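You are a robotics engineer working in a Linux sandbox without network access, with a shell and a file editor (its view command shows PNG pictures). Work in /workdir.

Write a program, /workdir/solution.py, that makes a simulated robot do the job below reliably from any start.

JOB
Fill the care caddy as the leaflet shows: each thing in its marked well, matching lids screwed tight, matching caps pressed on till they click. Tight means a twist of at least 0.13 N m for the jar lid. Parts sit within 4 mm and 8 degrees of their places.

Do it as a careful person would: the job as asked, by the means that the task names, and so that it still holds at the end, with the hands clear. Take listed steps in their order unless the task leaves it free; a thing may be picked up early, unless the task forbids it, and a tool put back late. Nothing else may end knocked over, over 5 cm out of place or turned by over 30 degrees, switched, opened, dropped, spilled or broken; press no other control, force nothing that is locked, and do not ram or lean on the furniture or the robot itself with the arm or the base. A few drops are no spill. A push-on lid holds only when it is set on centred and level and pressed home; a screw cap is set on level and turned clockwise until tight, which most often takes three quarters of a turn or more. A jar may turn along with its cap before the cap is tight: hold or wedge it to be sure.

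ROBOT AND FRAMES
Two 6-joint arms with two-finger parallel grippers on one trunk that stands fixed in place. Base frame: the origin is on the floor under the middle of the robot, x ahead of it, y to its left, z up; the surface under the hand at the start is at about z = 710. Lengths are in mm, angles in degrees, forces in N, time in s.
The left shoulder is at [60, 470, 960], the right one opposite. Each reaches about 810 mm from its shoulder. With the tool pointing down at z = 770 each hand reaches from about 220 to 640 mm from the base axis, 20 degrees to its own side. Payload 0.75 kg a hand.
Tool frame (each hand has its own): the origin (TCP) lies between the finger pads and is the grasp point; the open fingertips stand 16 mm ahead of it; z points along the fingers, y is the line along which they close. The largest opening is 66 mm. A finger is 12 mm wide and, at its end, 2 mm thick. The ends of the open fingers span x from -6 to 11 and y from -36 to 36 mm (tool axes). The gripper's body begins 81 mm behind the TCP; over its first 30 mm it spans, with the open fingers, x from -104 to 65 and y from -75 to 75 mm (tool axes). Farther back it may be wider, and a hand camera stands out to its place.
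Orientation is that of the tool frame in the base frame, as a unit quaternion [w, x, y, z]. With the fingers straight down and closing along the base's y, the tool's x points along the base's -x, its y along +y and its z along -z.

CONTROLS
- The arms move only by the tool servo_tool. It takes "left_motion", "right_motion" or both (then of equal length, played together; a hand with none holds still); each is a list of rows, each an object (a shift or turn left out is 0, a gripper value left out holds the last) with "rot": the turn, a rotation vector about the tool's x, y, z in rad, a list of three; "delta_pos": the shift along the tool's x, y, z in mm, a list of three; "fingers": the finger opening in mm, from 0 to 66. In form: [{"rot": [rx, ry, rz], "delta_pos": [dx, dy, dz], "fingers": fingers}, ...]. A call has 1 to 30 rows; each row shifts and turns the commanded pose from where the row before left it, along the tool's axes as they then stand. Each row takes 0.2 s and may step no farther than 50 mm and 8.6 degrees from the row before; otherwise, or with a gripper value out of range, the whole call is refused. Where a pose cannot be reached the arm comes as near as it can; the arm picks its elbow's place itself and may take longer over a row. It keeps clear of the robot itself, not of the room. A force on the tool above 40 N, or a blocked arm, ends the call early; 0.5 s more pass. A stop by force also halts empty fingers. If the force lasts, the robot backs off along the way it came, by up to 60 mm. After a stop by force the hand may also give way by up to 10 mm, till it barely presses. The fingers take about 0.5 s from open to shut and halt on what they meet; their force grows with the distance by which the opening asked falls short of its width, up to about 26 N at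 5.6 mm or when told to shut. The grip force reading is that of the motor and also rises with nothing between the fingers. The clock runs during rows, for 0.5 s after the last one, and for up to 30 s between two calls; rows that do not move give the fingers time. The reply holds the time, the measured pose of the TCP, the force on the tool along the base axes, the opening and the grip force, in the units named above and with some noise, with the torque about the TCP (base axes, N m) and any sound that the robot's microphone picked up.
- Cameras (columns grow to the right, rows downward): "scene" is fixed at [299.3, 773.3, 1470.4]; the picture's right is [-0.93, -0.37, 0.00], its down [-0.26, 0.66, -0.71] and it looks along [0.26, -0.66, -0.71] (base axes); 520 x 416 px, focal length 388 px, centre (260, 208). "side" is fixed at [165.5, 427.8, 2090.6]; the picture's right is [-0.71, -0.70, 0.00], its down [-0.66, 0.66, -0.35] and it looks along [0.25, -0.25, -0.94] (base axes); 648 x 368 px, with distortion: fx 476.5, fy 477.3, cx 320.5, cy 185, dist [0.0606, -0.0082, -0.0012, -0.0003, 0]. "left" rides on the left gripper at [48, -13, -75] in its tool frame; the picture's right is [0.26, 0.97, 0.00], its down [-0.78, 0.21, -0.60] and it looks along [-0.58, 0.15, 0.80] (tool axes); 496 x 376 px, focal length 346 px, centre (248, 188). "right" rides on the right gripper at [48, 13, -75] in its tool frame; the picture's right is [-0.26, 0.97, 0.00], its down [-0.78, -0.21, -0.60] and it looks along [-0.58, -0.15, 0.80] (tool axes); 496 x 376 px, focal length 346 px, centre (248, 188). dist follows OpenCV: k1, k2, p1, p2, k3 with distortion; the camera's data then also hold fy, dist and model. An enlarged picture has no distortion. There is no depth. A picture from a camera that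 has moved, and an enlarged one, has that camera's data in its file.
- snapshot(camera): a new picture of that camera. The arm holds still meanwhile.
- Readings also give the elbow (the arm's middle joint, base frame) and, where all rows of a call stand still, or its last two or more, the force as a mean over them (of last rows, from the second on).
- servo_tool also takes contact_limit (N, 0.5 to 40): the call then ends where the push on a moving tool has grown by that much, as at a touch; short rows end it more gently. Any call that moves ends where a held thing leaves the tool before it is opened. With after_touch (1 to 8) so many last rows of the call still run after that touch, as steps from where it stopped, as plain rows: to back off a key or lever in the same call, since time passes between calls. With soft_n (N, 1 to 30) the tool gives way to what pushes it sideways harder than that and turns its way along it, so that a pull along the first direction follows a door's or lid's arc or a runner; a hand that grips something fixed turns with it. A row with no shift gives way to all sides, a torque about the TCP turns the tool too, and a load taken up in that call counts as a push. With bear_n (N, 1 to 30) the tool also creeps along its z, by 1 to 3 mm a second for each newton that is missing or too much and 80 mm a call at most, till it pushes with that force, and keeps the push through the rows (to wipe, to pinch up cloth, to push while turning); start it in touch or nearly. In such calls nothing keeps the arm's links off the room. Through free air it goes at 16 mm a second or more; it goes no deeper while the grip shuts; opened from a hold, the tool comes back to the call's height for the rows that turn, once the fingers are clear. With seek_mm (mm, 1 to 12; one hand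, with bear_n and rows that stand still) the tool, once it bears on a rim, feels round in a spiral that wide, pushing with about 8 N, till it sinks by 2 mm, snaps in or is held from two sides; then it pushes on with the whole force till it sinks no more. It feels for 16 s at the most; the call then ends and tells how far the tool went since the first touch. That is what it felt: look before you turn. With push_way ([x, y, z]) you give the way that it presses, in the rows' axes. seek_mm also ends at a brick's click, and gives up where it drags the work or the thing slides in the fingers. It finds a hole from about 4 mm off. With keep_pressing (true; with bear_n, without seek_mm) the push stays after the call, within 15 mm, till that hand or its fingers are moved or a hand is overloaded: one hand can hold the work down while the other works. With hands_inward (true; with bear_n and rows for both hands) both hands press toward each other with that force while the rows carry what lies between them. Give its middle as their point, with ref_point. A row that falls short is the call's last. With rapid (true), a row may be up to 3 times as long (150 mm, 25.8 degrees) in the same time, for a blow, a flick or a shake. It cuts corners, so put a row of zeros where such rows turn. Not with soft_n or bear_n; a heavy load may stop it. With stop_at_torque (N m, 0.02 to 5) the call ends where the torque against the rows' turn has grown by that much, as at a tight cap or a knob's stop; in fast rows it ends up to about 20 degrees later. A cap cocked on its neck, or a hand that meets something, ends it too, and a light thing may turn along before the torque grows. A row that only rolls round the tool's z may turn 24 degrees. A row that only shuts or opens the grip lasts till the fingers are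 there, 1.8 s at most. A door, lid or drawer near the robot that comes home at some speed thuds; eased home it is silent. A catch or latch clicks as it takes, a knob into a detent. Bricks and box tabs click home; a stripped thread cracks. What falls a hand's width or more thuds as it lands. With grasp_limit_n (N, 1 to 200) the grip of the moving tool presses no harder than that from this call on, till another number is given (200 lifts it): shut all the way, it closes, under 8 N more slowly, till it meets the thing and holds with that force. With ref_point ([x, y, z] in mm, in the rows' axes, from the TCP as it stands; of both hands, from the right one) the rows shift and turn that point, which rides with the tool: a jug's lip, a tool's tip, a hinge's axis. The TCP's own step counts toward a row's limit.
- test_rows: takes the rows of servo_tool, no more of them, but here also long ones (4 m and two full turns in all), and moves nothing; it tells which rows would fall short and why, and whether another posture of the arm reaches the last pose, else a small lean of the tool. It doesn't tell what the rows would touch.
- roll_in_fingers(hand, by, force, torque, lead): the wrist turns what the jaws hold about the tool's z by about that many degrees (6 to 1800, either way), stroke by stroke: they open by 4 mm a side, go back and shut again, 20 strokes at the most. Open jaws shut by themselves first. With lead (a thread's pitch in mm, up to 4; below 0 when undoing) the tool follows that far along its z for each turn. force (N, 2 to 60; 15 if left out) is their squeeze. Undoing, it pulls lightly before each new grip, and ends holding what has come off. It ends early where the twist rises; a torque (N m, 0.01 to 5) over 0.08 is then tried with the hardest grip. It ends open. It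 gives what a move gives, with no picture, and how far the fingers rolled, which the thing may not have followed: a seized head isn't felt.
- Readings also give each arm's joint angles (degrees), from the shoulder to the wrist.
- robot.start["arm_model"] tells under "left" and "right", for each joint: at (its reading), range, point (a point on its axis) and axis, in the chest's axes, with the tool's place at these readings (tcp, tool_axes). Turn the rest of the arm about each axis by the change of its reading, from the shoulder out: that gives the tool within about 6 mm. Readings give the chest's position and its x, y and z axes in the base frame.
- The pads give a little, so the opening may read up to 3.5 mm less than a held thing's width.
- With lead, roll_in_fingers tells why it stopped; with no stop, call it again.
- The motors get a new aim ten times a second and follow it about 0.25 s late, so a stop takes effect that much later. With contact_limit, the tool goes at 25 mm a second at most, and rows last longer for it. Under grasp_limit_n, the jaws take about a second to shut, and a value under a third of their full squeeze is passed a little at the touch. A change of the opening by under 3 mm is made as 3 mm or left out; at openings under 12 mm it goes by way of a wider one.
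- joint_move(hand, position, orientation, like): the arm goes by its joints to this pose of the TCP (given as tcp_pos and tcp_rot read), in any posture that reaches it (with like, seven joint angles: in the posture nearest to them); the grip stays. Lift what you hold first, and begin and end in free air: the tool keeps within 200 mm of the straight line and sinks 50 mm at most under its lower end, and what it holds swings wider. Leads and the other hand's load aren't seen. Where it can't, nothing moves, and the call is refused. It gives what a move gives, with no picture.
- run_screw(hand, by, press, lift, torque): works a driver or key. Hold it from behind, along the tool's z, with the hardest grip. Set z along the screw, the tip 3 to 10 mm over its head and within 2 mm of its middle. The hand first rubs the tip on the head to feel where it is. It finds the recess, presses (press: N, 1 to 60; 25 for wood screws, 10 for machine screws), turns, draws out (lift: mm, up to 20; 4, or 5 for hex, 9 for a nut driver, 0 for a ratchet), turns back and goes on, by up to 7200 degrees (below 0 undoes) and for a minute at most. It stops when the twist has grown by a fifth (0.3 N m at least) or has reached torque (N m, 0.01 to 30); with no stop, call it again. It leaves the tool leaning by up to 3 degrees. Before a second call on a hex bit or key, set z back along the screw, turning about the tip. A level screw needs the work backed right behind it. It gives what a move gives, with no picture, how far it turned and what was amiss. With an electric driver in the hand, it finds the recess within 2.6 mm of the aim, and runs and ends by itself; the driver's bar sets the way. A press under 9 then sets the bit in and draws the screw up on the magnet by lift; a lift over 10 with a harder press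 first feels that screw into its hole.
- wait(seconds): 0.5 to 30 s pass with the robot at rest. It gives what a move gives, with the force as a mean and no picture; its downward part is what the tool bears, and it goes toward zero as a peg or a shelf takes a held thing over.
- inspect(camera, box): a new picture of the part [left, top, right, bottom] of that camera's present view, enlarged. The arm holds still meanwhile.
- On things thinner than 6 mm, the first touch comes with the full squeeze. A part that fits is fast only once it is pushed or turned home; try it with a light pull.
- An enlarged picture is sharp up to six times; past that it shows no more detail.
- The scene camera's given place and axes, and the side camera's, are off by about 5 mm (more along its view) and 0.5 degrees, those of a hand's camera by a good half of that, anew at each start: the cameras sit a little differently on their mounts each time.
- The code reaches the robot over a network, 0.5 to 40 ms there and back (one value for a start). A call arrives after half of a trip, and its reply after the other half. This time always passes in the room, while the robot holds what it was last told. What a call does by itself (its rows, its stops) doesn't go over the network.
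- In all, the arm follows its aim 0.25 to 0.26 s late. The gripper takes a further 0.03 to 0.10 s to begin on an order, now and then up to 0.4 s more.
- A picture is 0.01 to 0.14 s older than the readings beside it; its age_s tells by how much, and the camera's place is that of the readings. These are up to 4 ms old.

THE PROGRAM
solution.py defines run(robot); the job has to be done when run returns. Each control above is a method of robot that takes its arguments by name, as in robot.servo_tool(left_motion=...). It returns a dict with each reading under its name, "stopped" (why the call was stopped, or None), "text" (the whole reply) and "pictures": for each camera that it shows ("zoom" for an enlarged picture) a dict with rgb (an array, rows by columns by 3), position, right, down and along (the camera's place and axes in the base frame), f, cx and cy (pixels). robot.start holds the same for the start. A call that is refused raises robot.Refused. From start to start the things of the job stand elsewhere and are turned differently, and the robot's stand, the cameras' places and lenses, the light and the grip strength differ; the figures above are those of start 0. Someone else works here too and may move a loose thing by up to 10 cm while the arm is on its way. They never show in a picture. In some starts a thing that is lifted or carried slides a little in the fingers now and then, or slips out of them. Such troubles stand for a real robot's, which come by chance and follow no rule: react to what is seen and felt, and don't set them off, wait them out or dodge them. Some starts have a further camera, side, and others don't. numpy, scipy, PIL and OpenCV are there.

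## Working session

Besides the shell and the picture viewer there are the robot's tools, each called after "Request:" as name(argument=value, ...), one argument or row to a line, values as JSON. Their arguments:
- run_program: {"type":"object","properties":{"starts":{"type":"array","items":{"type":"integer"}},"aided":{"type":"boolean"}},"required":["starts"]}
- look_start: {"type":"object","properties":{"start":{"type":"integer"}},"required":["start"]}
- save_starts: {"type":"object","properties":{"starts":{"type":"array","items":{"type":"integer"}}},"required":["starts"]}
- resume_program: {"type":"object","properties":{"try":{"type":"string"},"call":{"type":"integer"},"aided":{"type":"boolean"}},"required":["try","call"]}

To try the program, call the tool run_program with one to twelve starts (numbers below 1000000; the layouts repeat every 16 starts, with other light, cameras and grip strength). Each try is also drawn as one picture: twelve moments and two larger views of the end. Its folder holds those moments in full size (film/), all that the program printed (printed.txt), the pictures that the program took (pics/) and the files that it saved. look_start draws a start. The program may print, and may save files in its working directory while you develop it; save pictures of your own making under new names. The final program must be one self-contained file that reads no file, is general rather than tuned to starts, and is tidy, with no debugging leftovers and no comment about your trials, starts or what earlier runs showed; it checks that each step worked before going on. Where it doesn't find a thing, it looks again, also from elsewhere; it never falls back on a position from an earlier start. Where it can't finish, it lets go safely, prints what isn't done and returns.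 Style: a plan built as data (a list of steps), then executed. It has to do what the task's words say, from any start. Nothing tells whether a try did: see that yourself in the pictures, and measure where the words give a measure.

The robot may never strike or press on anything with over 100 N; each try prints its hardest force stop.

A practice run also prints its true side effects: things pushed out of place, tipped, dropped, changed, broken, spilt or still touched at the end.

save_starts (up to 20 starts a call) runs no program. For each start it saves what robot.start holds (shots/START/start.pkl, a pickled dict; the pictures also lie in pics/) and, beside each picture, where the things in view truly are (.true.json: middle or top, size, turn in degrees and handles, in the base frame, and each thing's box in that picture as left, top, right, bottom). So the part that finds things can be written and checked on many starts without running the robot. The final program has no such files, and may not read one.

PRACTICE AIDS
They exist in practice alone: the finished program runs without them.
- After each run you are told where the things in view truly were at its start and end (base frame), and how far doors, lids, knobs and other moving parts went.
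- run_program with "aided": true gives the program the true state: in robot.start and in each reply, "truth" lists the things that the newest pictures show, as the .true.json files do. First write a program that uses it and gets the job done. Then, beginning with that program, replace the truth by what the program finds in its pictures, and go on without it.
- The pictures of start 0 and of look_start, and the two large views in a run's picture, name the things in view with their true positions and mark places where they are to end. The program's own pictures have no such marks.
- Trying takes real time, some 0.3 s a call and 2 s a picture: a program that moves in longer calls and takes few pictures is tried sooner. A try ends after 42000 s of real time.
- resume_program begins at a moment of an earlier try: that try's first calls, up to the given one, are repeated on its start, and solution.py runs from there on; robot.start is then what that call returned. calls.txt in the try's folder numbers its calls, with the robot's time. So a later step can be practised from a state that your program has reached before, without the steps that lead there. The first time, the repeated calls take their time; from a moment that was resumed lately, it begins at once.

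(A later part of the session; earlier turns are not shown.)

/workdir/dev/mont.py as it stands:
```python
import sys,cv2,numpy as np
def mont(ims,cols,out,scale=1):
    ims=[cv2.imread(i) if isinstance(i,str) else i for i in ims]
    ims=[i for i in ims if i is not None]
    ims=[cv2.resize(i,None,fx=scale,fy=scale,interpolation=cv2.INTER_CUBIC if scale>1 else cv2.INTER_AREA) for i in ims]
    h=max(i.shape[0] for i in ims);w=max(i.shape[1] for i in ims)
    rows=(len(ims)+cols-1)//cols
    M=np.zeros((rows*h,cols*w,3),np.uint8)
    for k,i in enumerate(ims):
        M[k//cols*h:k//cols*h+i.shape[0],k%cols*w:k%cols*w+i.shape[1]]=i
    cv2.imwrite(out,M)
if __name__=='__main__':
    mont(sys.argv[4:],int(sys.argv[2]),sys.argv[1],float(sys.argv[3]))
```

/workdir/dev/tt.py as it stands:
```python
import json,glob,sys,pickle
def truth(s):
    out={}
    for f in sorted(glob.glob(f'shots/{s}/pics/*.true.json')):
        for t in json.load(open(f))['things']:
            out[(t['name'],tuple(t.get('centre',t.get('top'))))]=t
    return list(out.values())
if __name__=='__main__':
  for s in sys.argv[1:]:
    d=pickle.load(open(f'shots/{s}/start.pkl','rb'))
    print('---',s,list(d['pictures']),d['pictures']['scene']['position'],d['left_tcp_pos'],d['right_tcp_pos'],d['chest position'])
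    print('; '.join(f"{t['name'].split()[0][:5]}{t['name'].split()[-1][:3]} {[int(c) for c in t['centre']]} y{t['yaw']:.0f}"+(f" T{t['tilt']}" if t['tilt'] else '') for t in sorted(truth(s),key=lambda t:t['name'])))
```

View /workdir/v/a.png

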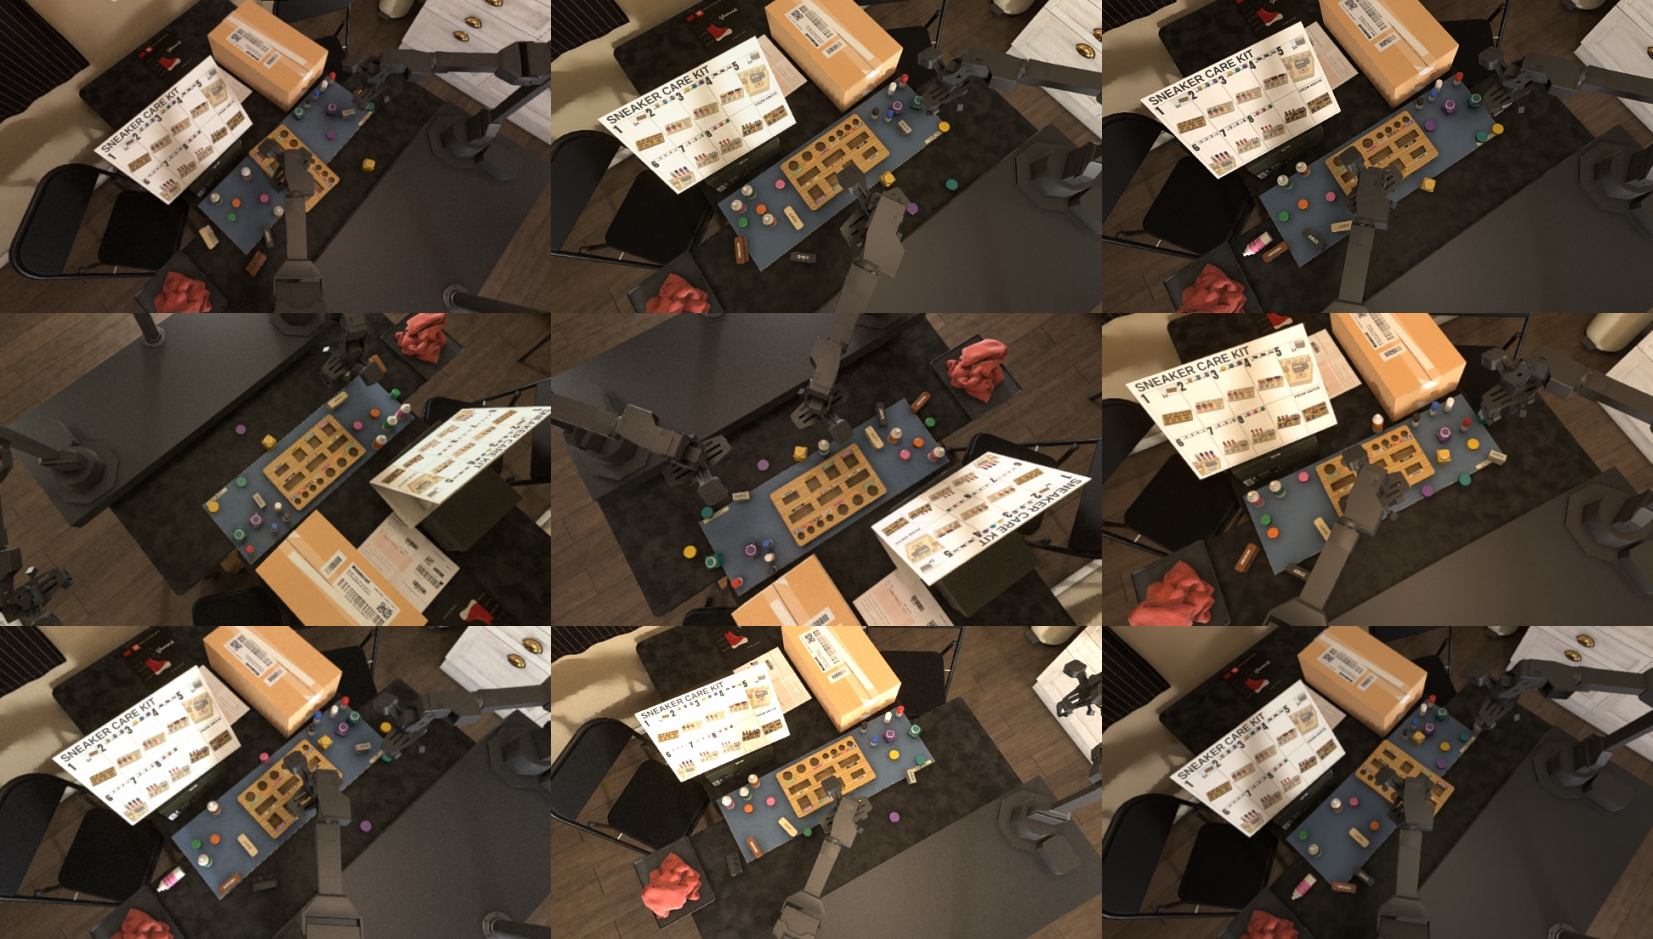

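Request:
look_start(
  start=13,
)

```text
time_s: 0.0
left_tcp_pos: [334.3, 115.8, 1029.3]
left_tcp_rot: [-0.007, 0.002, 1.0, 0.009]
left_ft_force: [-0.5, 0.0, -0.4]
left_moment: [-0.02, 0.02, -0.01]
left_width: 66.0
left_finger_force: 0.0
left_joint angles: [52.2, 18.7, 0.0, 70.6, 0.0, 92.0, 52.0]
left_elbow: [153.0, 348.9, 1224.7]
right_tcp_pos: [316.9, -724.2, 985.0]
right_tcp_rot: [-0.009, 0.002, 1.0, 0.01]
right_ft_force: [0.1, 0.2, 0.9]
right_moment: [0.05, 0.04, 0.03]
right_width: 66.0
right_finger_force: 0.1
right_joint angles: [-44.7, 3.1, 0.0, 100.7, -0.1, 77.8, -44.5]
right_elbow: [114.1, -523.2, 1256.1]
chest position: [0.1, -0.0, 959.9]
chest axes: [[1.0, -0.0002, 0.0], [0.0002, 1.0, 0.0], [0.0, 0.0, 1.0]]
pictures: runs/003_start13/pics/000_scene.png, runs/003_start13/pics/000_right.png, runs/003_start13/pics/000_left.png, runs/003_start13/pics/000_side.png
```

View /workdir/runs/003_start13/pics/000_left.png

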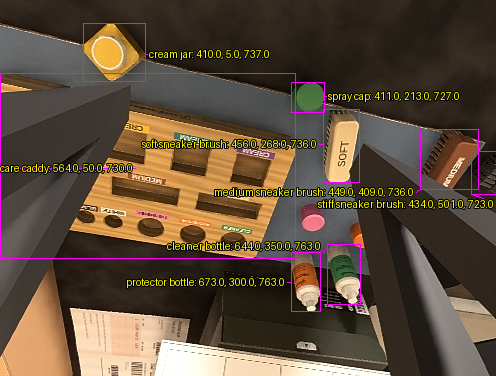

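```bash
cd /workdir
python3 - <<'E'
import pickle,numpy as np
np.set_printoptions(precision=2,suppress=True,linewidth=150)
from scipy.spatial.transform import Rotation as Ro
for s in (0,4,13):
  d=pickle.load(open(f'/workdir/shots/{s}/start.pkl','rb'))
  for h in('left','right'):
    m=d['arm_model'][h]
    P=np.array(m['point']);A=np.array(m['axis']);q=np.array(m['at'])
    # zero pose
    T=np.eye(4);T[:3,:3]=np.array(m['tool_axes']).T;T[:3,3]=m['tcp']
    P=P.copy();A=A.copy()
    for j in range(6,-1,-1):
        if j==2: continue
        R=Ro.from_rotvec(-np.radians(q[j])*A[j]/np.linalg.norm(A[j])).as_matrix()
        for k in range(j+1,7): P[k]=R@(P[k]-P[j])+P[j];A[k]=R@A[k]
        T[:3,3]=R@(T[:3,3]-P[j])+P[j];T[:3,:3]=R@T[:3,:3]
    if s==0: print(h);print(np.c_[P,A])
    print(T[:3].ravel())
    p=d['pictures'][h]; qq=d[h+'_tcp_rot'];R=Ro.from_quat(qq,scalar_first=True).as_matrix()
    print(' cam',R.T@(p['position']-d[h+'_tcp_pos']),(R.T@np.c_[p['right'],p['down'],p['along']]).T.ravel(),p['f'],p['rgb'].shape,p.get('dist'))
for s in range(16):
  d=pickle.load(open(f'/workdir/shots/{s}/start.pkl','rb'))
  print(s,[(c,p['rgb'].shape[:2],p['f'],'dist' in p) for c,p in d['pictures'].items()])
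E
```

```text
left
[[ 60.   470.   -48.     0.     0.    -1.  ]
 [ 60.   470.     0.     0.     1.     0.  ]
 [ 60.   470.     0.     0.     0.     0.  ]
 [119.62 470.04 299.96   0.     1.    -0.  ]
 [119.57 470.   499.97  -0.     0.    -1.  ]
 [119.59 469.98 599.97  -0.     1.     0.  ]
 [119.61 470.01 704.7   -0.     0.    -1.  ]]
[  1.     0.    -0.   119.52  -0.     1.    -0.   470.03   0.     0.     1.   799.72]
 cam [ 48.04 -13.74 -74.89] [ 0.26  0.97 -0.   -0.78  0.21 -0.6  -0.58  0.15  0.8 ] 346.3 (376, 496, 3) None
right
[[  60.   -470.    -48.1     0.      0.      1.  ]
 [  60.   -470.      0.      0.      1.      0.  ]
 [  60.   -470.      0.      0.      0.      0.  ]
 [ 119.55 -469.99  299.99    0.      1.     -0.  ]
 [ 119.54 -470.    500.      0.      0.      1.  ]
 [ 119.58 -469.97  600.03    0.      1.     -0.  ]
 [ 119.61 -470.04  704.76    0.      0.      1.  ]]
[   1.     -0.     -0.    119.54    0.      1.      0.   -470.03    0.     -0.      1.    799.78]
 cam [ 47.84  12.69 -74.3 ] [-0.25  0.97  0.   -0.78 -0.2  -0.6  -0.58 -0.15  0.8 ] 346.3 (376, 496, 3) None
[  1.     0.    -0.   119.44  -0.     1.    -0.   470.03   0.    -0.     1.   799.69]
 cam [ 47.4  -12.13 -74.88] [ 0.26  0.97 -0.   -0.77  0.21 -0.6  -0.58  0.16  0.8 ] 346.3 (376, 496, 3) None
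[   1.     -0.     -0.    119.45    0.      1.      0.   -469.97    0.     -0.      1.    799.79]
 cam [ 48.3   12.91 -74.17] [-0.25  0.97 -0.   -0.78 -0.21 -0.6  -0.58 -0.15  0.8 ] 346.3 (376, 496, 3) None
[  1.     0.    -0.   119.33  -0.     1.     0.   469.98   0.     0.     1.   799.74]
 cam [ 48.69 -13.54 -74.78] [ 0.26  0.97  0.   -0.78  0.21 -0.6  -0.58  0.15  0.8 ] 346.3 (376, 496, 3) None
[   1.     -0.     -0.    119.46    0.      1.      0.   -470.      0.     -0.      1.    799.74]
 cam [ 48.    12.42 -74.71] [-0.26  0.97  0.   -0.78 -0.2  -0.59 -0.57 -0.15  0.8 ] 346.3 (376, 496, 3) None
0 [('scene', (416, 520), 387.6, False), ('right', (376, 496), 346.3, False), ('left', (376, 496), 346.3, False), ('side', (368, 648), 476.5, True)]
1 [('scene', (416, 520), 406.6, False), ('right', (376, 496), 346.3, False), ('left', (376, 496), 346.3, False), ('side', (368, 648), 315.1, True)]
2 [('scene', (416, 520), 433.6, False), ('right', (376, 496), 346.3, False), ('left', (376, 496), 346.3, False), ('side', (368, 648), 370.3, True)]
3 [('scene', (416, 520), 521.7, False), ('right', (376, 496), 346.3, False), ('left', (376, 496), 346.3, False), ('side', (368, 648), 402.6, True)]
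4 [('scene', (416, 520), 508.3, False), ('right', (376, 496), 346.3, False), ('left', (376, 496), 346.3, False), ('side', (368, 648), 421.0, True)]
5 [('scene', (416, 520), 374.1, False), ('right', (376, 496), 346.3, False), ('left', (376, 496), 346.3, False), ('side', (368, 648), 335.1, True)]
6 [('scene', (416, 520), 571.2, False), ('right', (376, 496), 346.3, False), ('left', (376, 496), 346.3, False), ('side', (368, 648), 396.3, True)]
7 [('scene', (416, 520), 371.8, False), ('right', (376, 496), 346.3, False), ('left', (376, 496), 346.3, False), ('side', (368, 648), 411.2, True)]
8 [('scene', (416, 520), 408.3, False), ('right', (376, 496), 346.3, False), ('left', (376, 496), 346.3, False), ('side', (368, 648), 376.5, True)]
9 [('scene', (416, 520), 423.6, False), ('right', (376, 496), 346.3, False), ('left', (376, 496), 346.3, False), ('side', (368, 648), 381.9, True)]
10 [('scene', (416, 520), 571.5, False), ('right', (376, 496), 346.3, False), ('left', (376, 496), 346.3, False), ('side', (368, 648), 465.5, True)]
11 [('scene', (416, 520), 467.7, False), ('right', (376, 496), 346.3, False), ('left', (376, 496), 346.3, False), ('side', (368, 648), 473.7, True)]
12 [('scene', (416, 520), 406.7, False), ('right', (376, 496), 346.3, False), ('left', (376, 496), 346.3, False), ('side', (368, 648), 316.4, True)]
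13 [('scene', (416, 520), 401.9, False), ('right', (376, 496), 346.3, False), ('left', (376, 496), 346.3, False), ('side', (368, 648), 487.4, True)]
14 [('scene', (416, 520), 457.8, False), ('right', (376, 496), 346.3, False), ('left', (376, 496), 346.3, False), ('side', (368, 648), 359.7, True)]
15 [('scene', (416, 520), 395.4, False), ('right', (376, 496), 346.3, False), ('left', (376, 496), 346.3, False), ('side', (368, 648), 347.4, True)]
```

```bash
cd /workdir; cat > dev/kin.py <<'E'
import numpy as np, math
from scipy.spatial.transform import Rotation as Ro
np.set_printoptions(precision=2,suppress=True,linewidth=170)
def rot(v): return Ro.from_rotvec(v).as_matrix()
def rvec(R): return Ro.from_matrix(R).as_rotvec()
def Rz(d): return rot([0,0,math.radians(d)])
def Ry(d): return rot([0,math.radians(d),0])
def Rx(d): return rot([math.radians(d),0,0])
def pose(p,R=np.eye(3)):
    T=np.eye(4);T[:3,:3]=R;T[:3,3]=p;return T
def inv(T): return pose(-T[:3,:3].T@T[:3,3],T[:3,:3].T)
DOWN=np.diag([-1.,1,-1])
def tool(yaw,tilt=0): return Rz(yaw)@Ry(-tilt)@DOWN
def reading(r,h): return pose(r[h+'_tcp_pos'],Ro.from_quat(r[h+'_tcp_rot'],scalar_first=True).as_matrix())
SH={'left':np.array([60.,470,960]),'right':np.array([60.,-470,960])}
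def rows_to(A,B,step=25,ang=6,fingers=None):
    w=rvec(A[:3,:3].T@B[:3,:3]);d=B[:3,3]-A[:3,3]
    n=max(1,int(math.ceil(max(np.linalg.norm(d)/step,math.degrees(np.linalg.norm(w))/ang))))
    out=[];P=A
    for i in range(1,n+1):
        Q=pose(A[:3,3]+d*i/n,A[:3,:3]@rot(w*i/n));D=inv(P)@Q;P=Q
        r={'rot':rvec(D[:3,:3]).tolist(),'delta_pos':D[:3,3].tolist()}
        if fingers is not None:r['fingers']=fingers
        out.append(r)
    return out
E
cat > solution.py <<'E'
import sys;sys.path.insert(0,'/workdir/dev')
from kin import *
import time,pickle
def run(robot):
    h='left';r=robot.start;T=reading(r,h)
    def show(n,r,T=None):
        M=reading(r,h)
        e='' if T is None else (M[:3,3]-T[:3,3],np.degrees(rvec(M[:3,:3]@T[:3,:3].T)))
        print(n,r['time_s'],M[:3,3],e,r[h+'_ft_force'],r[h+'_moment'],r['stopped'],list(r['pictures']))
    show('start',r)
    for i in range(3):
        t=time.time();r=robot.servo_tool(left_motion=[{}]);show('zero',r,T)
    print(time.time()-t,r['text'])
    G=pose([450,250,900],tool(-20,0))
    t=time.time();r=robot.servo_tool(left_motion=rows_to(T,G));show('go',r,G);print(time.time()-t)
    for i in range(2):
        r=robot.servo_tool(left_motion=[{}]);show('zero',r,G)
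    r=robot.wait(seconds=1);show('wait',r,G)
    T=G
    for d in ([0,0,1],[0,0,1],[0,0,1],[0,0,3],[0,0,3],[0,0,-3],[0,0,-3],[0,0,-3],[2,0,0],[2,0,0],[2,0,0],[-2,0,0],[-2,0,0],[-2,0,0],[0,2,0],[0,2,0],[0,2,0],[0,-2,0],[0,-2,0],[0,-2,0]):
        G=T.copy();G[:3,3]+=d
        r=robot.servo_tool(left_motion=rows_to(T,G));show(str(d),r,G);T=G
    t=time.time();r=robot.snapshot(camera='left');print(time.time()-t,r.keys())
    t=time.time();r=robot.inspect(camera='left',box=[100,50,348,238]);print(time.time()-t)
    print(robot.test_rows(left_motion=[{'delta_pos':[-200,0,0]}])['text'])
E
```

```text
(no output)
```

Request:
run_program(
  starts=[0],
)

```text
start 0: the program ran to its end; ended at 22 s after 30 calls; force stops 0; side effects: none; picture: runs/004_start0/film.png
truly, at the start (base frame, mm): care caddy middle [514.0, 50.0, 730.0], turned -90.0 degrees; cleaner bottle middle [594.0, 350.0, 763.0], turned -90.0 degrees; protector bottle middle [620.0, 262.0, 763.0], turned -124.0 degrees; freshener bottle middle [532.0, 365.0, 763.0], turned -152.0 degrees; paint dauber middle [600.0, -275.0, 755.0], turned -90.0 degrees; paint dauber middle [607.0, -181.0, 755.0], turned -156.0 degrees; paint dauber middle [600.0, -330.0, 755.0], turned -90.0 degrees; paint dauber middle [509.0, -378.0, 749.0], turned -8.0 degrees; soft sneaker brush middle [437.0, 252.0, 736.0], turned -3.0 degrees; medium sneaker brush middle [298.0, 307.0, 730.0], turned 123.0 degrees; stiff sneaker brush middle [393.0, 456.0, 736.0], turned -81.0 degrees; cream jar middle [538.0, -250.0, 738.0], turned -90.0 degrees; cream jar middle [538.0, -325.0, 738.0], turned -90.0 degrees; cream jar middle [270.0, -138.0, 732.0], turned -57.0 degrees; suede eraser middle [349.0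, -260.0, 733.0], turned -147.0 degrees; spray cap middle [526.0, 441.0, 729.0], turned -143.0 degrees
truly, at the end (base frame, mm): care caddy middle [514.0, 50.0, 730.0], turned -90.0 degrees; cleaner bottle middle [594.0, 350.0, 763.0], turned -90.0 degrees; protector bottle middle [620.0, 262.0, 763.0], turned -124.0 degrees; freshener bottle middle [532.0, 365.0, 763.0], turned -152.0 degrees; paint dauber middle [600.0, -275.0, 755.0], turned -90.0 degrees; paint dauber middle [607.0, -181.0, 755.0], turned -156.0 degrees; paint dauber middle [600.0, -330.0, 755.0], turned -90.0 degrees; paint dauber middle [509.0, -378.0, 749.0], turned -8.0 degrees; soft sneaker brush middle [437.0, 252.0, 736.0], turned -3.0 degrees; medium sneaker brush middle [298.0, 307.0, 730.0], turned 123.0 degrees; stiff sneaker brush middle [393.0, 456.0, 736.0], turned -81.0 degrees; cream jar middle [538.0, -250.0, 738.0], turned -90.0 degrees; cream jar middle [538.0, -325.0, 738.0], turned -90.0 degrees; cream jar middle [270.0, -138.0, 732.0], turned -57.0 degrees; suede eraser middle [349.0, -260.0, 733.0], turned -147.0 degrees; spray cap middle [526.0, 441.0, 729.0], turned -143.0 degrees
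3, -0.4, -4.5]), array([-0.11,  0.72,  0.42])) [-4.1, 1.9, -3.8] [-0.13, -0.1, 0.12] None []
[0, 0, -3] 11.7 [448.8 249.  904.4] (array([-1.2, -1. , -1.6]), array([-0.28,  0.4 ,  0.42])) [-1.9, 1.4, -0.6] [0.04, 0.12, 0.09] None []
[0, 0, -3] 12.4 [450.4 247.8 904.4] (array([ 0.4, -2.2,  1.4]), array([-0.6 , -0.13,  0.42])) [2.2, -2.0, 0.4] [0.04, 0.15, 0.2] None []
[0, 0, -3] 13.1 [450.3 248.1 903.1] (array([ 0.3, -1.9,  3.1]), array([-0.62, -0.24,  0.42])) [3.0, -2.2, 2.8] [0.05, 0.14, 0.16] None []
[2, 0, 0] 13.8 [450.2 248.2 902.9] (array([-1.8, -1.8,  2.9]), array([-0.62, -0.24,  0.3 ])) [-5.1, 2.3, 1.7] [-0.08, -0.09, 0.13] None []
[2, 0, 0] 14.5 [450.8 247.8 900.7] (array([-3.2, -2.2,  0.7]), array([-0.45,  0.08,  0.08])) [-9.2, 6.5, -0.8] [-0.08, -0.06, 0.14] None []
[2, 0, 0] 15.2 [451.7 247.8 901.6] (array([-4.3, -2.2,  1.6]), array([-0.45,  0.08,  0.08])) [-9.5, 5.1, -0.9] [-0.09, -0.09, 0.11] None []
[-2, 0, 0] 15.9 [451.8 247.8 901.6] (array([-2.2, -2.2,  1.6]), array([-0.45,  0.08,  0.08])) [-5.1, 2.7, 0.2] [-0.05, -0.02, 0.08] None []
[-2, 0, 0] 16.6 [452.8 247.7 901.6] (array([ 0.8, -2.3,  1.6]), array([-0.6 , -0.13,  0.08])) [4.6, -2.3, 1.8] [0.04, 0.18, 0.05] None []
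[-2, 0, 0] 17.4 [451.4 248.1 900.1] (array([ 1.4, -1.9,  0.1]), array([-0.47, -0.03,  0.08])) [4.4, -3.4, 2.1] [0.03, 0.15, -0.01] None []
[0, 2, 0] 18.1 [449.7 249.2 897.9] (array([-0.3, -2.8, -2.1]), array([-0.32,  0.17,  0.08])) [7.3, -5.1, -0.4] [0.04, 0.12, 0.06] None []
[0, 2, 0] 18.8 [448.9 249.8 897. ] (array([-1.1, -4.2, -3. ]), array([-0.28,  0.4 ,  0.08])) [8.5, -5.8, 0.3] [0.03, 0.13, 0.12] None []
[0, 2, 0] 19.5 [448.9 252.5 895.3] (array([-1.1, -3.5, -4.7]), array([-0.13,  0.6 ,  0.08])) [9.2, -5.8, -1.5] [0.05, 0.15, 0.14] None []
[0, -2, 0] 20.2 [448.6 252.7 895. ] (array([-1.4, -1.3, -5. ]), array([-0.13,  0.6 ,  0.08])) [5.5, -3.4, -3.0] [-0.03, -0.04, 0.09] None []
[0, -2, 0] 20.9 [448.4 252.8 895.1] (array([-1.6,  0.8, -4.9]), array([-0.11,  0.72,  0.08])) [-0.7, 0.7, -2.4] [-0.07, -0.07, -0.03] None []
[0, -2, 0] 21.6 [447.6 252.1 895.4] (array([-2.4,  2.1, -4.6]), array([ 0.03,  0.81, -0.04])) [-2.4, 1.5, -3.2] [-0.04, 0.04, -0.08] None []
0.5408449172973633 dict_keys(['stopped', 'text', 'taken', 'pictures'])
0.24653220176696777
left hand would fall short: row 1 (row 1: the arm is stretched; short by 59.0 mm and 0.0 degrees; no clear posture reaches the last pose from here; it does with the tool turned by [-10.0, -28.0, 0.0] degrees about the base axes)
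```

```bash
cd /workdir; head -c 4200 runs/004_start0/printed.txt | sed 's/array//g'
```

```text
start 0.0 [340.1  95.  991.5]  [1.4, -0.4, 0.6] [0.01, -0.01, 0.06] None ['scene', 'right', 'left', 'side']
zero 0.7 [340.3  94.8 991.5] (([ 0.2, -0.2,  0. ]), ([-0.  , -0.11, -0.  ])) [3.3, -2.2, 1.5] [0.03, 0.12, -0.05] None []
zero 1.4 [340.2  94.8 991.5] (([ 0.1, -0.2,  0. ]), ([-0.  , -0.11, -0.  ])) [1.4, -2.7, 1.1] [0.04, 0.11, -0.06] None []
zero 2.2 [340.2  94.8 991.4] (([ 0.1, -0.2, -0.1]), ([-0.  , -0.11, -0.  ])) [1.5, -2.2, 0.7] [0.07, 0.15, -0.03] None []
0.3632814884185791 time_s: 2.2
left_tcp_pos: [340.2, 94.8, 991.4]
left_tcp_rot: [-0.005, 0.002, 1.0, 0.009]
left_ft_force: [1.5, -2.2, 0.7]
left_mean force: [1.79, -1.92, 0.82]
left_moment: [0.07, 0.15, -0.03]
left_width: 66.1
left_finger_force: 0.0
left_joint angles: [53.3, 23.2, 0.0, 70.8, -0.1, 87.2, 53.1]
left_elbow: [162.9, 330.9, 1212.0]
right_tcp_pos: [371.8, -189.3, 1018.1]
right_tcp_rot: [-0.008, -0.002, 1.0, -0.006]
right_ft_force: [1.8, 0.7, 0.3]
right_mean force: [1.49, 1.0, 0.75]
right_moment: [-0.1, 0.1, -0.01]
right_width: 66.1
right_finger_force: 0.0
right_joint angles: [41.9, 12.8, 0.0, 81.3, 0.1, 87.0, 41.7]
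right_elbow: [153.1, -386.9, 1239.0]
left joints allow a turn about the tool's z of: [220.0, -120.0]
chest position: [0.1, -0.2, 960.0]
chest axes: [[1.0, 0.0, 0.0], [0.0, 1.0, 0.0], [0.0, 0.0, 1.0]]
go 4.5 [451.4 247.4 905.2] (([ 1.4, -2.6,  5.2]), ([-0.78, -0.44,  0.66])) [1.0, -1.4, 2.8] [0.07, 0.08, 0.1] None []
1.1751093864440918
zero 5.2 [451.2 247.4 904.5] (([ 1.2, -2.6,  4.5]), ([-0.78, -0.45,  0.42])) [1.9, -0.8, 3.6] [0.04, 0.12, 0.13] None []
zero 5.9 [451.1 247.4 904.4] (([ 1.1, -2.6,  4.4]), ([-0.78, -0.45,  0.42])) [1.6, -0.8, 3.7] [0.03, 0.15, 0.15] None []
wait 7.4 [451.  247.5 904.1] (([ 1. , -2.5,  4.1]), ([-0.64, -0.35,  0.42])) [0.4, -0.6, 2.4] [-0.01, 0.12, 0.12] None []
[0, 0, 1] 8.1 [451.1 247.7 903.9] (([ 1.1, -2.3,  2.9]), ([-0.64, -0.35,  0.42])) [1.8, -1.8, 2.2] [-0.08, -0.05, 0.15] None []
[0, 0, 1] 8.8 [450.8 247.9 903.8] (([ 0.8, -2.1,  1.8]), ([-0.64, -0.35,  0.42])) [1.8, -1.4, 1.2] [-0.11, -0.06, 0.1] None []
[0, 0, 1] 9.5 [450.7 247.9 903.7] (([ 0.7, -2.1,  0.7]), ([-0.64, -0.35,  0.42])) [1.8, -1.3, 1.2] [-0.09, -0.05, 0.11] None []
[0, 0, 3] 10.2 [448.7 248.7 903.6] (([-1.3, -1.3, -2.4]), ([-0.32,  0.17,  0.42])) [-1.9, -0.2, -2.6] [-0.07, -0.06, 0.16] None []
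[0, 0, 3] 11.0 [447.7 249.6 904.5] (([-2.3, -0.4, -4.5]), ([-0.11,  0.72,  0.42])) [-4.1, 1.9, -3.8] [-0.13, -0.1, 0.12] None []
[0, 0, -3] 11.7 [448.8 249.  904.4] (([-1.2, -1. , -1.6]), ([-0.28,  0.4 ,  0.42])) [-1.9, 1.4, -0.6] [0.04, 0.12, 0.09] None []
[0, 0, -3] 12.4 [450.4 247.8 904.4] (([ 0.4, -2.2,  1.4]), ([-0.6 , -0.13,  0.42])) [2.2, -2.0, 0.4] [0.04, 0.15, 0.2] None []
[0, 0, -3] 13.1 [450.3 248.1 903.1] (([ 0.3, -1.9,  3.1]), ([-0.62, -0.24,  0.42])) [3.0, -2.2, 2.8] [0.05, 0.14, 0.16] None []
[2, 0, 0] 13.8 [450.2 248.2 902.9] (([-1.8, -1.8,  2.9]), ([-0.62, -0.24,  0.3 ])) [-5.1, 2.3, 1.7] [-0.08, -0.09, 0.13] None []
[2, 0, 0] 14.5 [450.8 247.8 900.7] (([-3.2, -2.2,  0.7]), ([-0.45,  0.08,  0.08])) [-9.2, 6.5, -0.8] [-0.08, -0.06, 0.14] None []
[2, 0, 0] 15.2 [451.7 247.8 901.6] (([-4.3, -2.2,  1.6]), ([-0.45,  0.08,  0.08])) [-9.5, 5.1, -0.9] [-0.09, -0.09, 0.11] None []
[-2, 0, 0] 15.9 [451.8 247.8 901.6] (([-2.2, -2.2,  1.6]), ([-0.45,  0.08,  0.08])) [-5.1, 2.7, 0.2] [-0.05, -0.02, 0.08] None []
[-2, 0, 0] 16.6 [452.8 247.7 901.6] (([ 0.8, -2.3,  1.6]), ([-0.6 , -0.13,  0.08])) [4.6, -2.3, 1.8] [0.04, 0.18, 0.05] None []
[-2, 0, 0] 17.4 [451.4 248.1 900.1] (([ 1.4, -1.9,  0.1]), ([-0.47, -0.03,  0.08])) [4.4, -3.4, 2.1] [0.03, 0.15, -0.01] None []
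[0, 2, 0] 18.1 [449.7 249.2 897.9] (([-0.3, -2.8, -2.1]), ([-0.32,  0.17,  0.08])) [7.3, -5.1, -0.4] [0.04, 0.12, 0.06] None []
[0, 2, 0] 18.8 [448.9 249.8 897. ] (([-1.1, -4.2, -3. ]), ([-0.28,  0.4 ,  0.08])) [8.5, -5.8, 0.3] [0.03, 0.13, 0.12] None []
[0, 2, 0] 19.5 [448.9 252.5 895.3] (([-1.1, -3.5, -4.7]), ([-0.13,  0.6 ,  0.08])) [9.2, -5.8
```

```bash
cd /workdir; cat >> dev/kin.py <<'E'
SG={'left':-1,'right':1}
UP=np.array([59.55,300.]);FORE=300.;HAND=199.75
LO=np.array([-175,-104,2,-175,-105,-175.]);HI=np.array([175,70,178,175,126,175.])
def chain(h,q):
    s=SG[h];R1=Rz(s*q[0]);R2=R1@Ry(q[1]);e=SH[h]+R2@[UP[0],0,UP[1]];R3=R2@Ry(q[2]);w=e+R3[:,2]*FORE
    R4=R3@Rz(s*q[3]);R5=R4@Ry(q[4]);R6=R5@Rz(s*q[5]);T=pose(w+R6[:,2]*HAND,R6)
    return T,np.array([SH[h],SH[h],e,w,w,w]),np.array([s*R1[:,2],R1[:,1],R2[:,1],s*R3[:,2],R4[:,1],s*R5[:,2]])
def fk(h,q): return chain(h,q)[0]
def jac(h,q):
    T,P,A=chain(h,q);return np.r_[np.cross(A,T[:3,3]-P).T,A.T]
def ik(h,T):
    s=SG[h];w=T[:3,3]-HAND*T[:3,2]-SH[h];a=math.degrees(math.atan2(w[1],w[0]));d=np.linalg.norm(w);L=np.linalg.norm(UP)
    c=(d*d-L*L-FORE**2)/(2*L*FORE)
    if abs(c)>1: return None
    b=math.acos(c);k=math.atan2(*UP)
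    q2=math.degrees(math.atan2(math.hypot(*w[:2]),w[2])-math.atan2(FORE*math.sin(b),L+FORE*math.cos(b))-k);q3=math.degrees(b+k)
    W=(Rz(a)@Ry(q2+q3)).T@T[:3,:3]
    q=np.array([s*a,q2,q3,s*math.degrees(math.atan2(W[1,2],W[0,2])),math.degrees(math.acos(np.clip(W[2,2],-1,1))),s*math.degrees(math.atan2(W[2,1],-W[2,0]))])
    return q if (q>LO).all() and (q<HI).all() else None
def joints(r,h): return np.delete(r[h+'_joint angles'],2)
E
cat > solution.py <<'E'
import sys;sys.path.insert(0,'/workdir/dev')
from kin import *
import time,pickle
def run(robot):
    rng=np.random.default_rng(0);log=[]
    cmd={h:reading(robot.start,h) for h in SH}
    def go(h,G,**k):
        rows=rows_to(cmd[h],G,**k)
        for i in range(0,len(rows),30): r=robot.servo_tool(**{h+'_motion':rows[i:i+30]})
        cmd[h]=G;log.append(('move',h,G,{a:b for a,b in r.items() if a!='pictures'}));return r
    park={'left':pose([250,450,1000],tool(0)),'right':pose([250,-450,1000],tool(0))}
    for h in SH: go(h,park[h])
    for h in SH:
        s=-SG[h];n=0
        go(h,pose([380,s*200,980],tool(-s*30)))
        while n<36:
            p=np.array([rng.uniform(330,590),s*rng.uniform(-40,260),rng.uniform(840,960)])
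            head=math.degrees(math.atan2(p[1]-SH[h][1],p[0]-60))
            G=pose(p,tool(head+rng.uniform(-45,45),rng.uniform(-15,40))@Rz(rng.uniform(-30,30)))
            q=ik(h,G)
            if q is None or q[2]<22: continue
            C=G@pose([48,-13*s,-75]);al=G[:3,:3]@[-.58,.15*s,.8];hit=C[:3,3]+al*(744-C[2,3])/al[2]
            if abs(hit[0]-514)>110 or abs(hit[1]-50)>170: continue
            if (G@[-104,0,-90,1])[0]>640: continue
            go(h,G);r=robot.wait(seconds=0.5);log.append(('wait',h,G,{a:b for a,b in r.items() if a!='pictures'}))
            p=robot.snapshot(camera=h);log.append(('pic',h,G,p['pictures'][h]));n+=1
        go(h,park[h])
    pickle.dump(log,open('log.pkl','wb'))
E
python3 - <<'E'
import sys;sys.path.insert(0,'dev')
from kin import *
import pickle
d=pickle.load(open('shots/4/start.pkl','rb'))
for h in SH: print(ik(h,reading(d,h)),joints(d,h),fk(h,joints(d,h))[:3,3],d[h+'_tcp_pos'])
E
```

```text
[26.01  8.4  84.83 -0.07 87.95 25.79] [26.   8.4 84.8  0.  88.  25.8] [ 417.8   295.49 1031.63] [417.9, 295.6, 1031.5]
[-32.96   3.66 102.17  -0.04  75.92 -32.73] [-33.    3.7 102.2  -0.1  75.9 -32.8] [ 362.6  -666.92  973.69] [362.9, -666.6, 974.1]
```

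Request:
run_program(
  starts=[0,8],
)

```text
start 0: the program ran to its end; ended at 242 s after 222 calls; force stops 0; side effects: none; picture: runs/005_start0/film.png
truly, at the start (base frame, mm): care caddy middle [514.0, 50.0, 730.0], turned -90.0 degrees; cleaner bottle middle [594.0, 350.0, 763.0], turned -90.0 degrees; protector bottle middle [620.0, 262.0, 763.0], turned -124.0 degrees; freshener bottle middle [532.0, 365.0, 763.0], turned -152.0 degrees; paint dauber middle [600.0, -275.0, 755.0], turned -90.0 degrees; paint dauber middle [607.0, -181.0, 755.0], turned -156.0 degrees; paint dauber middle [600.0, -330.0, 755.0], turned -90.0 degrees; paint dauber middle [509.0, -378.0, 749.0], turned -8.0 degrees; soft sneaker brush middle [437.0, 252.0, 736.0], turned -3.0 degrees; medium sneaker brush middle [298.0, 307.0, 730.0], turned 123.0 degrees; stiff sneaker brush middle [393.0, 456.0, 736.0], turned -81.0 degrees; cream jar middle [538.0, -250.0, 738.0], turned -90.0 degrees; cream jar middle [538.0, -325.0, 738.0], turned -90.0 degrees; cream jar middle [270.0, -138.0, 732.0], turned -57.0 degrees; suede eraser middle [349.0, -260.0, 733.0], turned -147.0 degrees; spray cap middle [526.0, 441.0, 729.0], turned -143.0 degrees
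truly, at the end (base frame, mm): care caddy middle [514.0, 50.0, 730.0], turned -90.0 degrees; cleaner bottle middle [594.0, 350.0, 763.0], turned -90.0 degrees; protector bottle middle [620.0, 262.0, 763.0], turned -124.0 degrees; freshener bottle middle [532.0, 365.0, 763.0], turned -152.0 degrees; paint dauber middle [600.0, -275.0, 755.0], turned -90.0 degrees; paint dauber middle [607.0, -181.0, 755.0], turned -156.0 degrees; paint dauber middle [600.0, -330.0, 755.0], turned -90.0 degrees; paint dauber middle [509.0, -378.0, 749.0], turned -8.0 degrees; soft sneaker brush middle [437.0, 252.0, 736.0], turned -3.0 degrees; medium sneaker brush middle [298.0, 307.0, 730.0], turned 123.0 degrees; stiff sneaker brush middle [393.0, 456.0, 736.0], turned -81.0 degrees; cream jar middle [538.0, -250.0, 738.0], turned -90.0 degrees; cream jar middle [538.0, -325.0, 738.0], turned -90.0 degrees; cream jar middle [270.0, -138.0, 732.0], turned -57.0 degrees; suede eraser middle [349.0, -260.0, 733.0], turned -147.0 degrees; spray cap middle [526.0, 441.0, 729.0], turned -143.0 degrees

start 8: the program ran to its end; ended at 249 s after 222 calls; force stops 0; side effects: none; picture: runs/005_start8/film.png
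truly, at the start (base frame, mm): care caddy middle [514.0, 50.0, 730.0], turned -90.0 degrees; cleaner bottle middle [466.0, 406.0, 763.0], turned -24.0 degrees; protector bottle middle [549.0, 347.0, 763.0], turned -144.0 degrees; freshener bottle middle [594.0, 420.0, 763.0], turned -90.0 degrees; paint dauber middle [600.0, -275.0, 755.0], turned -90.0 degrees; paint dauber middle [600.0, -165.0, 755.0], turned -90.0 degrees; paint dauber middle [600.0, -330.0, 755.0], turned -90.0 degrees; paint dauber middle [593.0, -201.0, 755.0], turned -5.0 degrees; soft sneaker brush middle [419.0, 274.0, 736.0], turned -149.0 degrees; medium sneaker brush middle [339.0, 369.0, 733.0], turned -29.0 degrees; stiff sneaker brush middle [437.0, 350.0, 736.0], turned 0.0 degrees; cream jar middle [538.0, -250.0, 738.0], turned -90.0 degrees; cream jar middle [538.0, -325.0, 738.0], turned -90.0 degrees; cream jar middle [525.0, -168.0, 738.0], turned 111.0 degrees; suede eraser middle [433.0, -380.0, 732.0], turned -93.0 degrees; spray cap middle [532.0, 448.0, 729.0], turned 21.0 degrees
truly, at the end (base frame, mm): care caddy middle [514.0, 50.0, 730.0], turned -90.0 degrees; cleaner bottle middle [466.0, 406.0, 763.0], turned -24.0 degrees; protector bottle middle [549.0, 347.0, 763.0], turned -144.0 degrees; freshener bottle middle [594.0, 420.0, 763.0], turned -90.0 degrees; paint dauber middle [600.0, -275.0, 755.0], turned -90.0 degrees; paint dauber middle [600.0, -165.0, 755.0], turned -90.0 degrees; paint dauber middle [600.0, -330.0, 755.0], turned -90.0 degrees; paint dauber middle [593.0, -201.0, 755.0], turned -5.0 degrees; soft sneaker brush middle [419.0, 274.0, 736.0], turned -149.0 degrees; medium sneaker brush middle [339.0, 369.0, 733.0], turned -29.0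 degrees; stiff sneaker brush middle [437.0, 350.0, 736.0], turned 0.0 degrees; cream jar middle [538.0, -250.0, 738.0], turned -90.0 degrees; cream jar middle [538.0, -325.0, 738.0], turned -90.0 degrees; cream jar middle [525.0, -168.0, 738.0], turned 111.0 degrees; suede eraser middle [433.0, -380.0, 732.0], turned -93.0 degrees; spray cap middle [532.0, 448.0, 729.0], turned 21.0 degrees
```

```bash
cd /workdir; ls runs; python3 dev/mont.py v/a.png 3 1 $(ls runs/005_start0/pics/*left.png | sed -n 2,10p)
```

```text
002_start11
003_start13
004_start0
005_start0
005_start8
```

View /workdir/v/a.png

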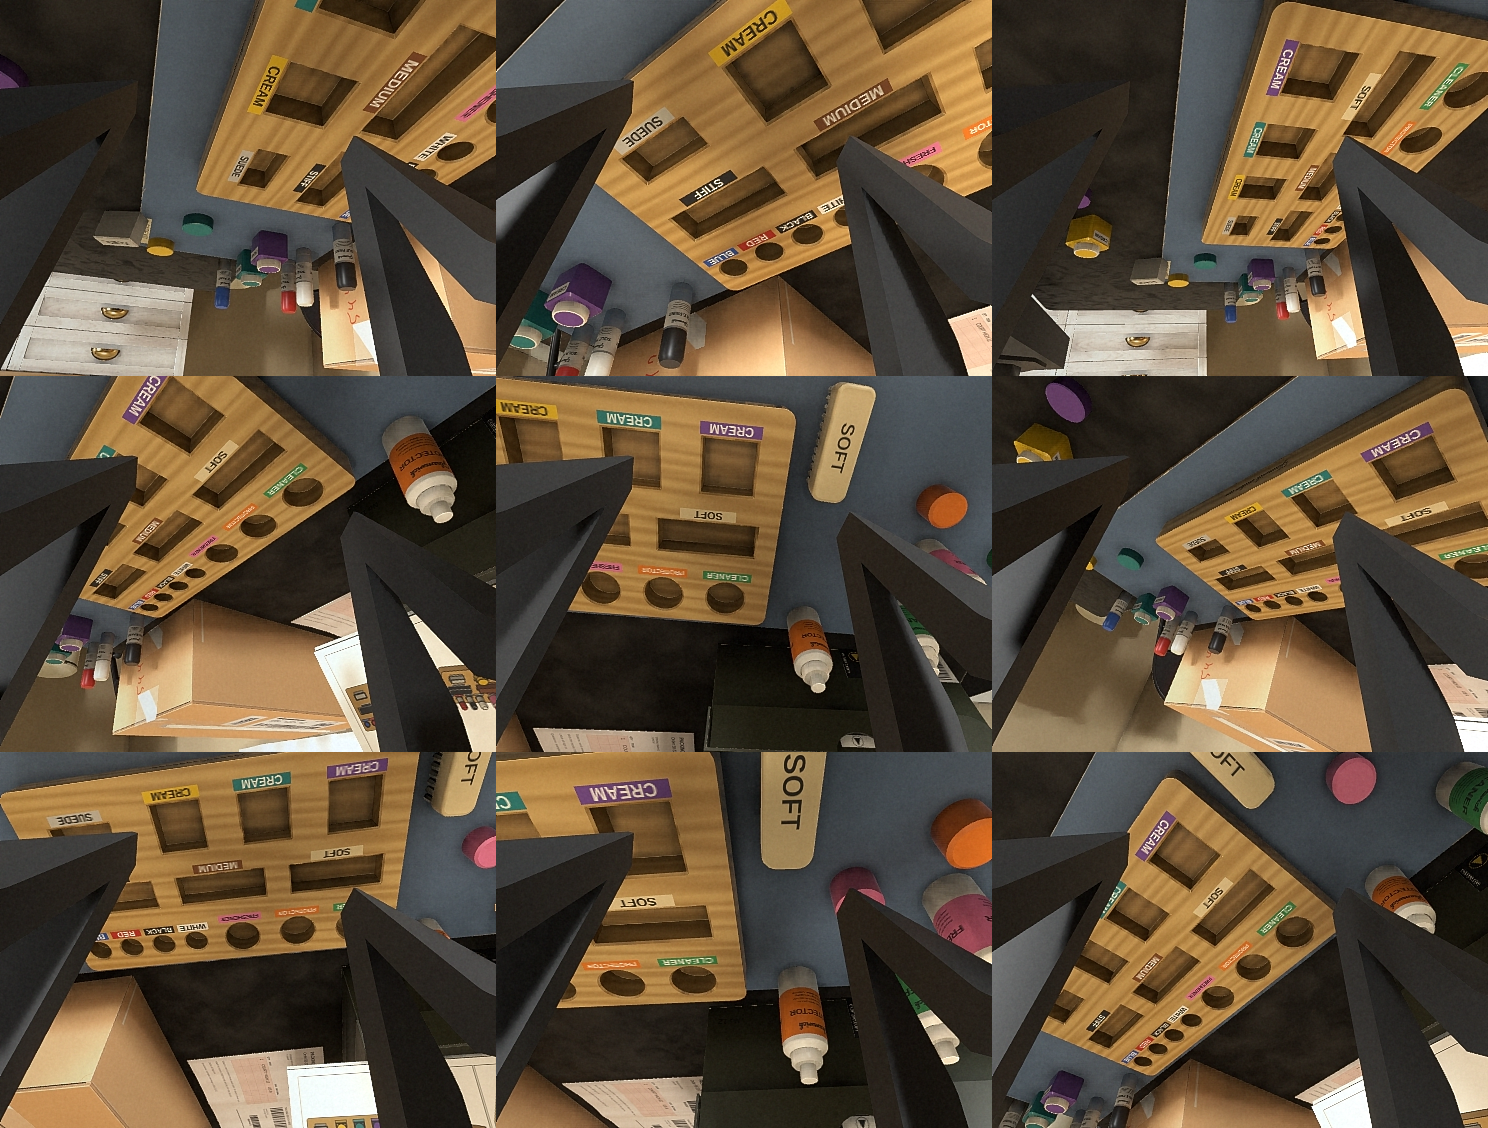

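```bash
cd /workdir; cat > dev/ex.py <<'E'
from kin import *
import cv2,pickle
class Ex:
    def __init__(s,robot):
        s.robot=robot;s.cmd={h:reading(robot.start,h) for h in SH};s.log=[]
    def go(s,h,G,**k):
        rows=rows_to(s.cmd[h],G,**k)
        for i in range(0,len(rows),30): r=s.robot.servo_tool(**{h+'_motion':rows[i:i+30]})
        s.cmd[h]=G;s.r=r;s.log.append(('move',h,G,{a:b for a,b in r.items() if a!='pictures'}));return r
    def camlook(s,h,cam,target,roll=0):
        sg=-SG[h];C=np.array([[.26*sg,.97,0],[-.78,.21*sg,-.6],[-.58,.15*sg,.8]]).T;u,_,vt=np.linalg.svd(C);C=u@vt
        a=np.subtract(target,cam);a=a/np.linalg.norm(a)
        hd=math.atan2(cam[1]-SH[h][1],cam[0]-60);r=np.cross([0,0,1],a) if abs(a[2])<.8 else np.array([-math.sin(hd),math.cos(hd),0]);r=r-a*(a@r);r/=np.linalg.norm(r)
        R=np.c_[r,np.cross(a,r),a]@Rz(roll)@C.T
        return pose(cam-R@[48,-13*sg,-75],R)
    def mosaic(s,h,name,n=3):
        s.robot.wait(seconds=2);p=s.robot.snapshot(camera=h)['pictures'][h];H,W=p['rgb'].shape[:2];M=np.zeros((H*n,W*n,3),np.uint8)
        for i in range(n):
            for j in range(n):
                z=s.robot.inspect(camera=h,box=[W*j/n,H*i/n,W*(j+1)/n,H*(i+1)/n])['pictures']['zoom']
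                k=p['f']*n/z['f'];A=np.array([[k,0,p['cx']*n-.5-k*(z['cx']-.5)],[0,k,p['cy']*n-.5-k*(z['cy']-.5)]])
                cv2.warpAffine(z['rgb'],A,(W*n,H*n),dst=M,borderMode=cv2.BORDER_TRANSPARENT)
        p=dict(p,rgb=M,f=p['f']*n,cx=p['cx']*n,cy=p['cy']*n);pickle.dump(p,open(name+'.pkl','wb'));cv2.imwrite(name+'.png',M[:,:,::-1])
E
cat > solution.py <<'E'
import sys;sys.path.insert(0,'/workdir/dev')
from ex import *
def run(robot):
    e=Ex(robot)
    e.go('right',pose([250,-450,1000],tool(0)))
    h='left'
    G=pose([440,60,1020],tool(-20,-20));print(ik(h,G));e.go(h,G,fingers=0);e.mosaic(h,'caddy0',4)
    G=e.camlook(h,np.array([470,120,1020.]),[470,120,744]);print(G,ik(h,G));e.go(h,G,fingers=66);e.mosaic(h,'caddy1',4)
    e.go(h,pose([300,350,950],tool(0)))
    G=pose([440,340,800],tool(0,40));print(ik(h,G));e.go(h,G);e.mosaic(h,'bottle',3)
    e.go(h,pose([300,350,950],tool(0)))
    G=pose([340,400,800],tool(-20,25));print(ik(h,G));e.go(h,G);e.mosaic(h,'brush0',3)
    G=pose([420,330,790],tool(-80,25));print(ik(h,G));e.go(h,pose([420,330,900],G[:3,:3]));e.go(h,G);e.mosaic(h,'brush',3)
    e.go(h,pose([300,350,950],tool(0)))
    h='right'
    G=pose([470,-300,790],tool(10,40));print(ik(h,G));e.go(h,pose([470,-300,900],G[:3,:3]));e.go(h,G);e.mosaic(h,'jar',3)
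    G=pose([350,-340,790],tool(40,20));print(ik(h,G));e.go(h,pose([470,-300,900],G[:3,:3]));e.go(h,G);e.mosaic(h,'lid',3)
E
```

```text
(no output)
```

Request:
run_program(
  starts=[0],
)

```text
start 0: the program ran to its end; ended at 49 s after 105 calls; force stops 1, the hardest at 49 N; side effects: none; picture: runs/006_start0/film.png
truly, at the start (base frame, mm): care caddy middle [514.0, 50.0, 730.0], turned -90.0 degrees; cleaner bottle middle [594.0, 350.0, 763.0], turned -90.0 degrees; protector bottle middle [620.0, 262.0, 763.0], turned -124.0 degrees; freshener bottle middle [532.0, 365.0, 763.0], turned -152.0 degrees; paint dauber middle [600.0, -275.0, 755.0], turned -90.0 degrees; paint dauber middle [607.0, -181.0, 755.0], turned -156.0 degrees; paint dauber middle [600.0, -330.0, 755.0], turned -90.0 degrees; paint dauber middle [509.0, -378.0, 749.0], turned -8.0 degrees; soft sneaker brush middle [437.0, 252.0, 736.0], turned -3.0 degrees; medium sneaker brush middle [298.0, 307.0, 730.0], turned 123.0 degrees; stiff sneaker brush middle [393.0, 456.0, 736.0], turned -81.0 degrees; cream jar middle [538.0, -250.0, 738.0], turned -90.0 degrees; cream jar middle [538.0, -325.0, 738.0], turned -90.0 degrees; cream jar middle [270.0, -138.0, 732.0], turned -57.0 degrees; suede eraser middle [349.0, -260.0, 733.0], turned -147.0 degrees; spray cap middle [526.0, 441.0, 729.0], turned -143.0 degrees
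truly, at the end (base frame, mm): care caddy middle [514.0, 50.0, 730.0], turned -90.0 degrees; cleaner bottle middle [594.0, 350.0, 763.0], turned -90.0 degrees; protector bottle middle [620.0, 262.0, 763.0], turned -124.0 degrees; freshener bottle middle [532.0, 365.0, 763.0], turned -152.0 degrees; paint dauber middle [600.0, -275.0, 755.0], turned -90.0 degrees; paint dauber middle [607.0, -181.0, 755.0], turned -156.0 degrees; paint dauber middle [600.0, -330.0, 755.0], turned -90.0 degrees; paint dauber middle [509.0, -378.0, 749.0], turned -8.0 degrees; soft sneaker brush middle [437.0, 252.0, 736.0], turned -3.0 degrees; medium sneaker brush middle [298.0, 307.0, 730.0], turned 123.0 degrees; stiff sneaker brush middle [393.0, 456.0, 736.0], turned -81.0 degrees; cream jar middle [538.0, -250.0, 738.0], turned -90.0 degrees; cream jar middle [538.0, -325.0, 738.0], turned -90.0 degrees; cream jar middle [270.0, -138.0, 732.0], turned -57.0 degrees; suede eraser middle [349.0, -260.0, 733.0], turned -148.0 degrees; spray cap middle [526.0, 441.0, 729.0], turned -143.0 degrees
None
[[ -0.42   0.79  -0.45 466.46]
 [  0.7    0.6    0.39 123.51]
 [  0.58  -0.15  -0.8  930.15]
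 [  0.     0.     0.     1.  ]] None
[  27.32   19.1   135.48 -122.37   20.45  145.68]
[  11.58    4.3   151.5    99.11    3.59 -106.77]
[   9.35   23.05  120.62   43.24   35.6  -106.22]
[  27.52   24.6   127.43 -133.28   15.41  147.92]
[ 19.91  10.69 141.79  38.19  10.95 -56.64]
```

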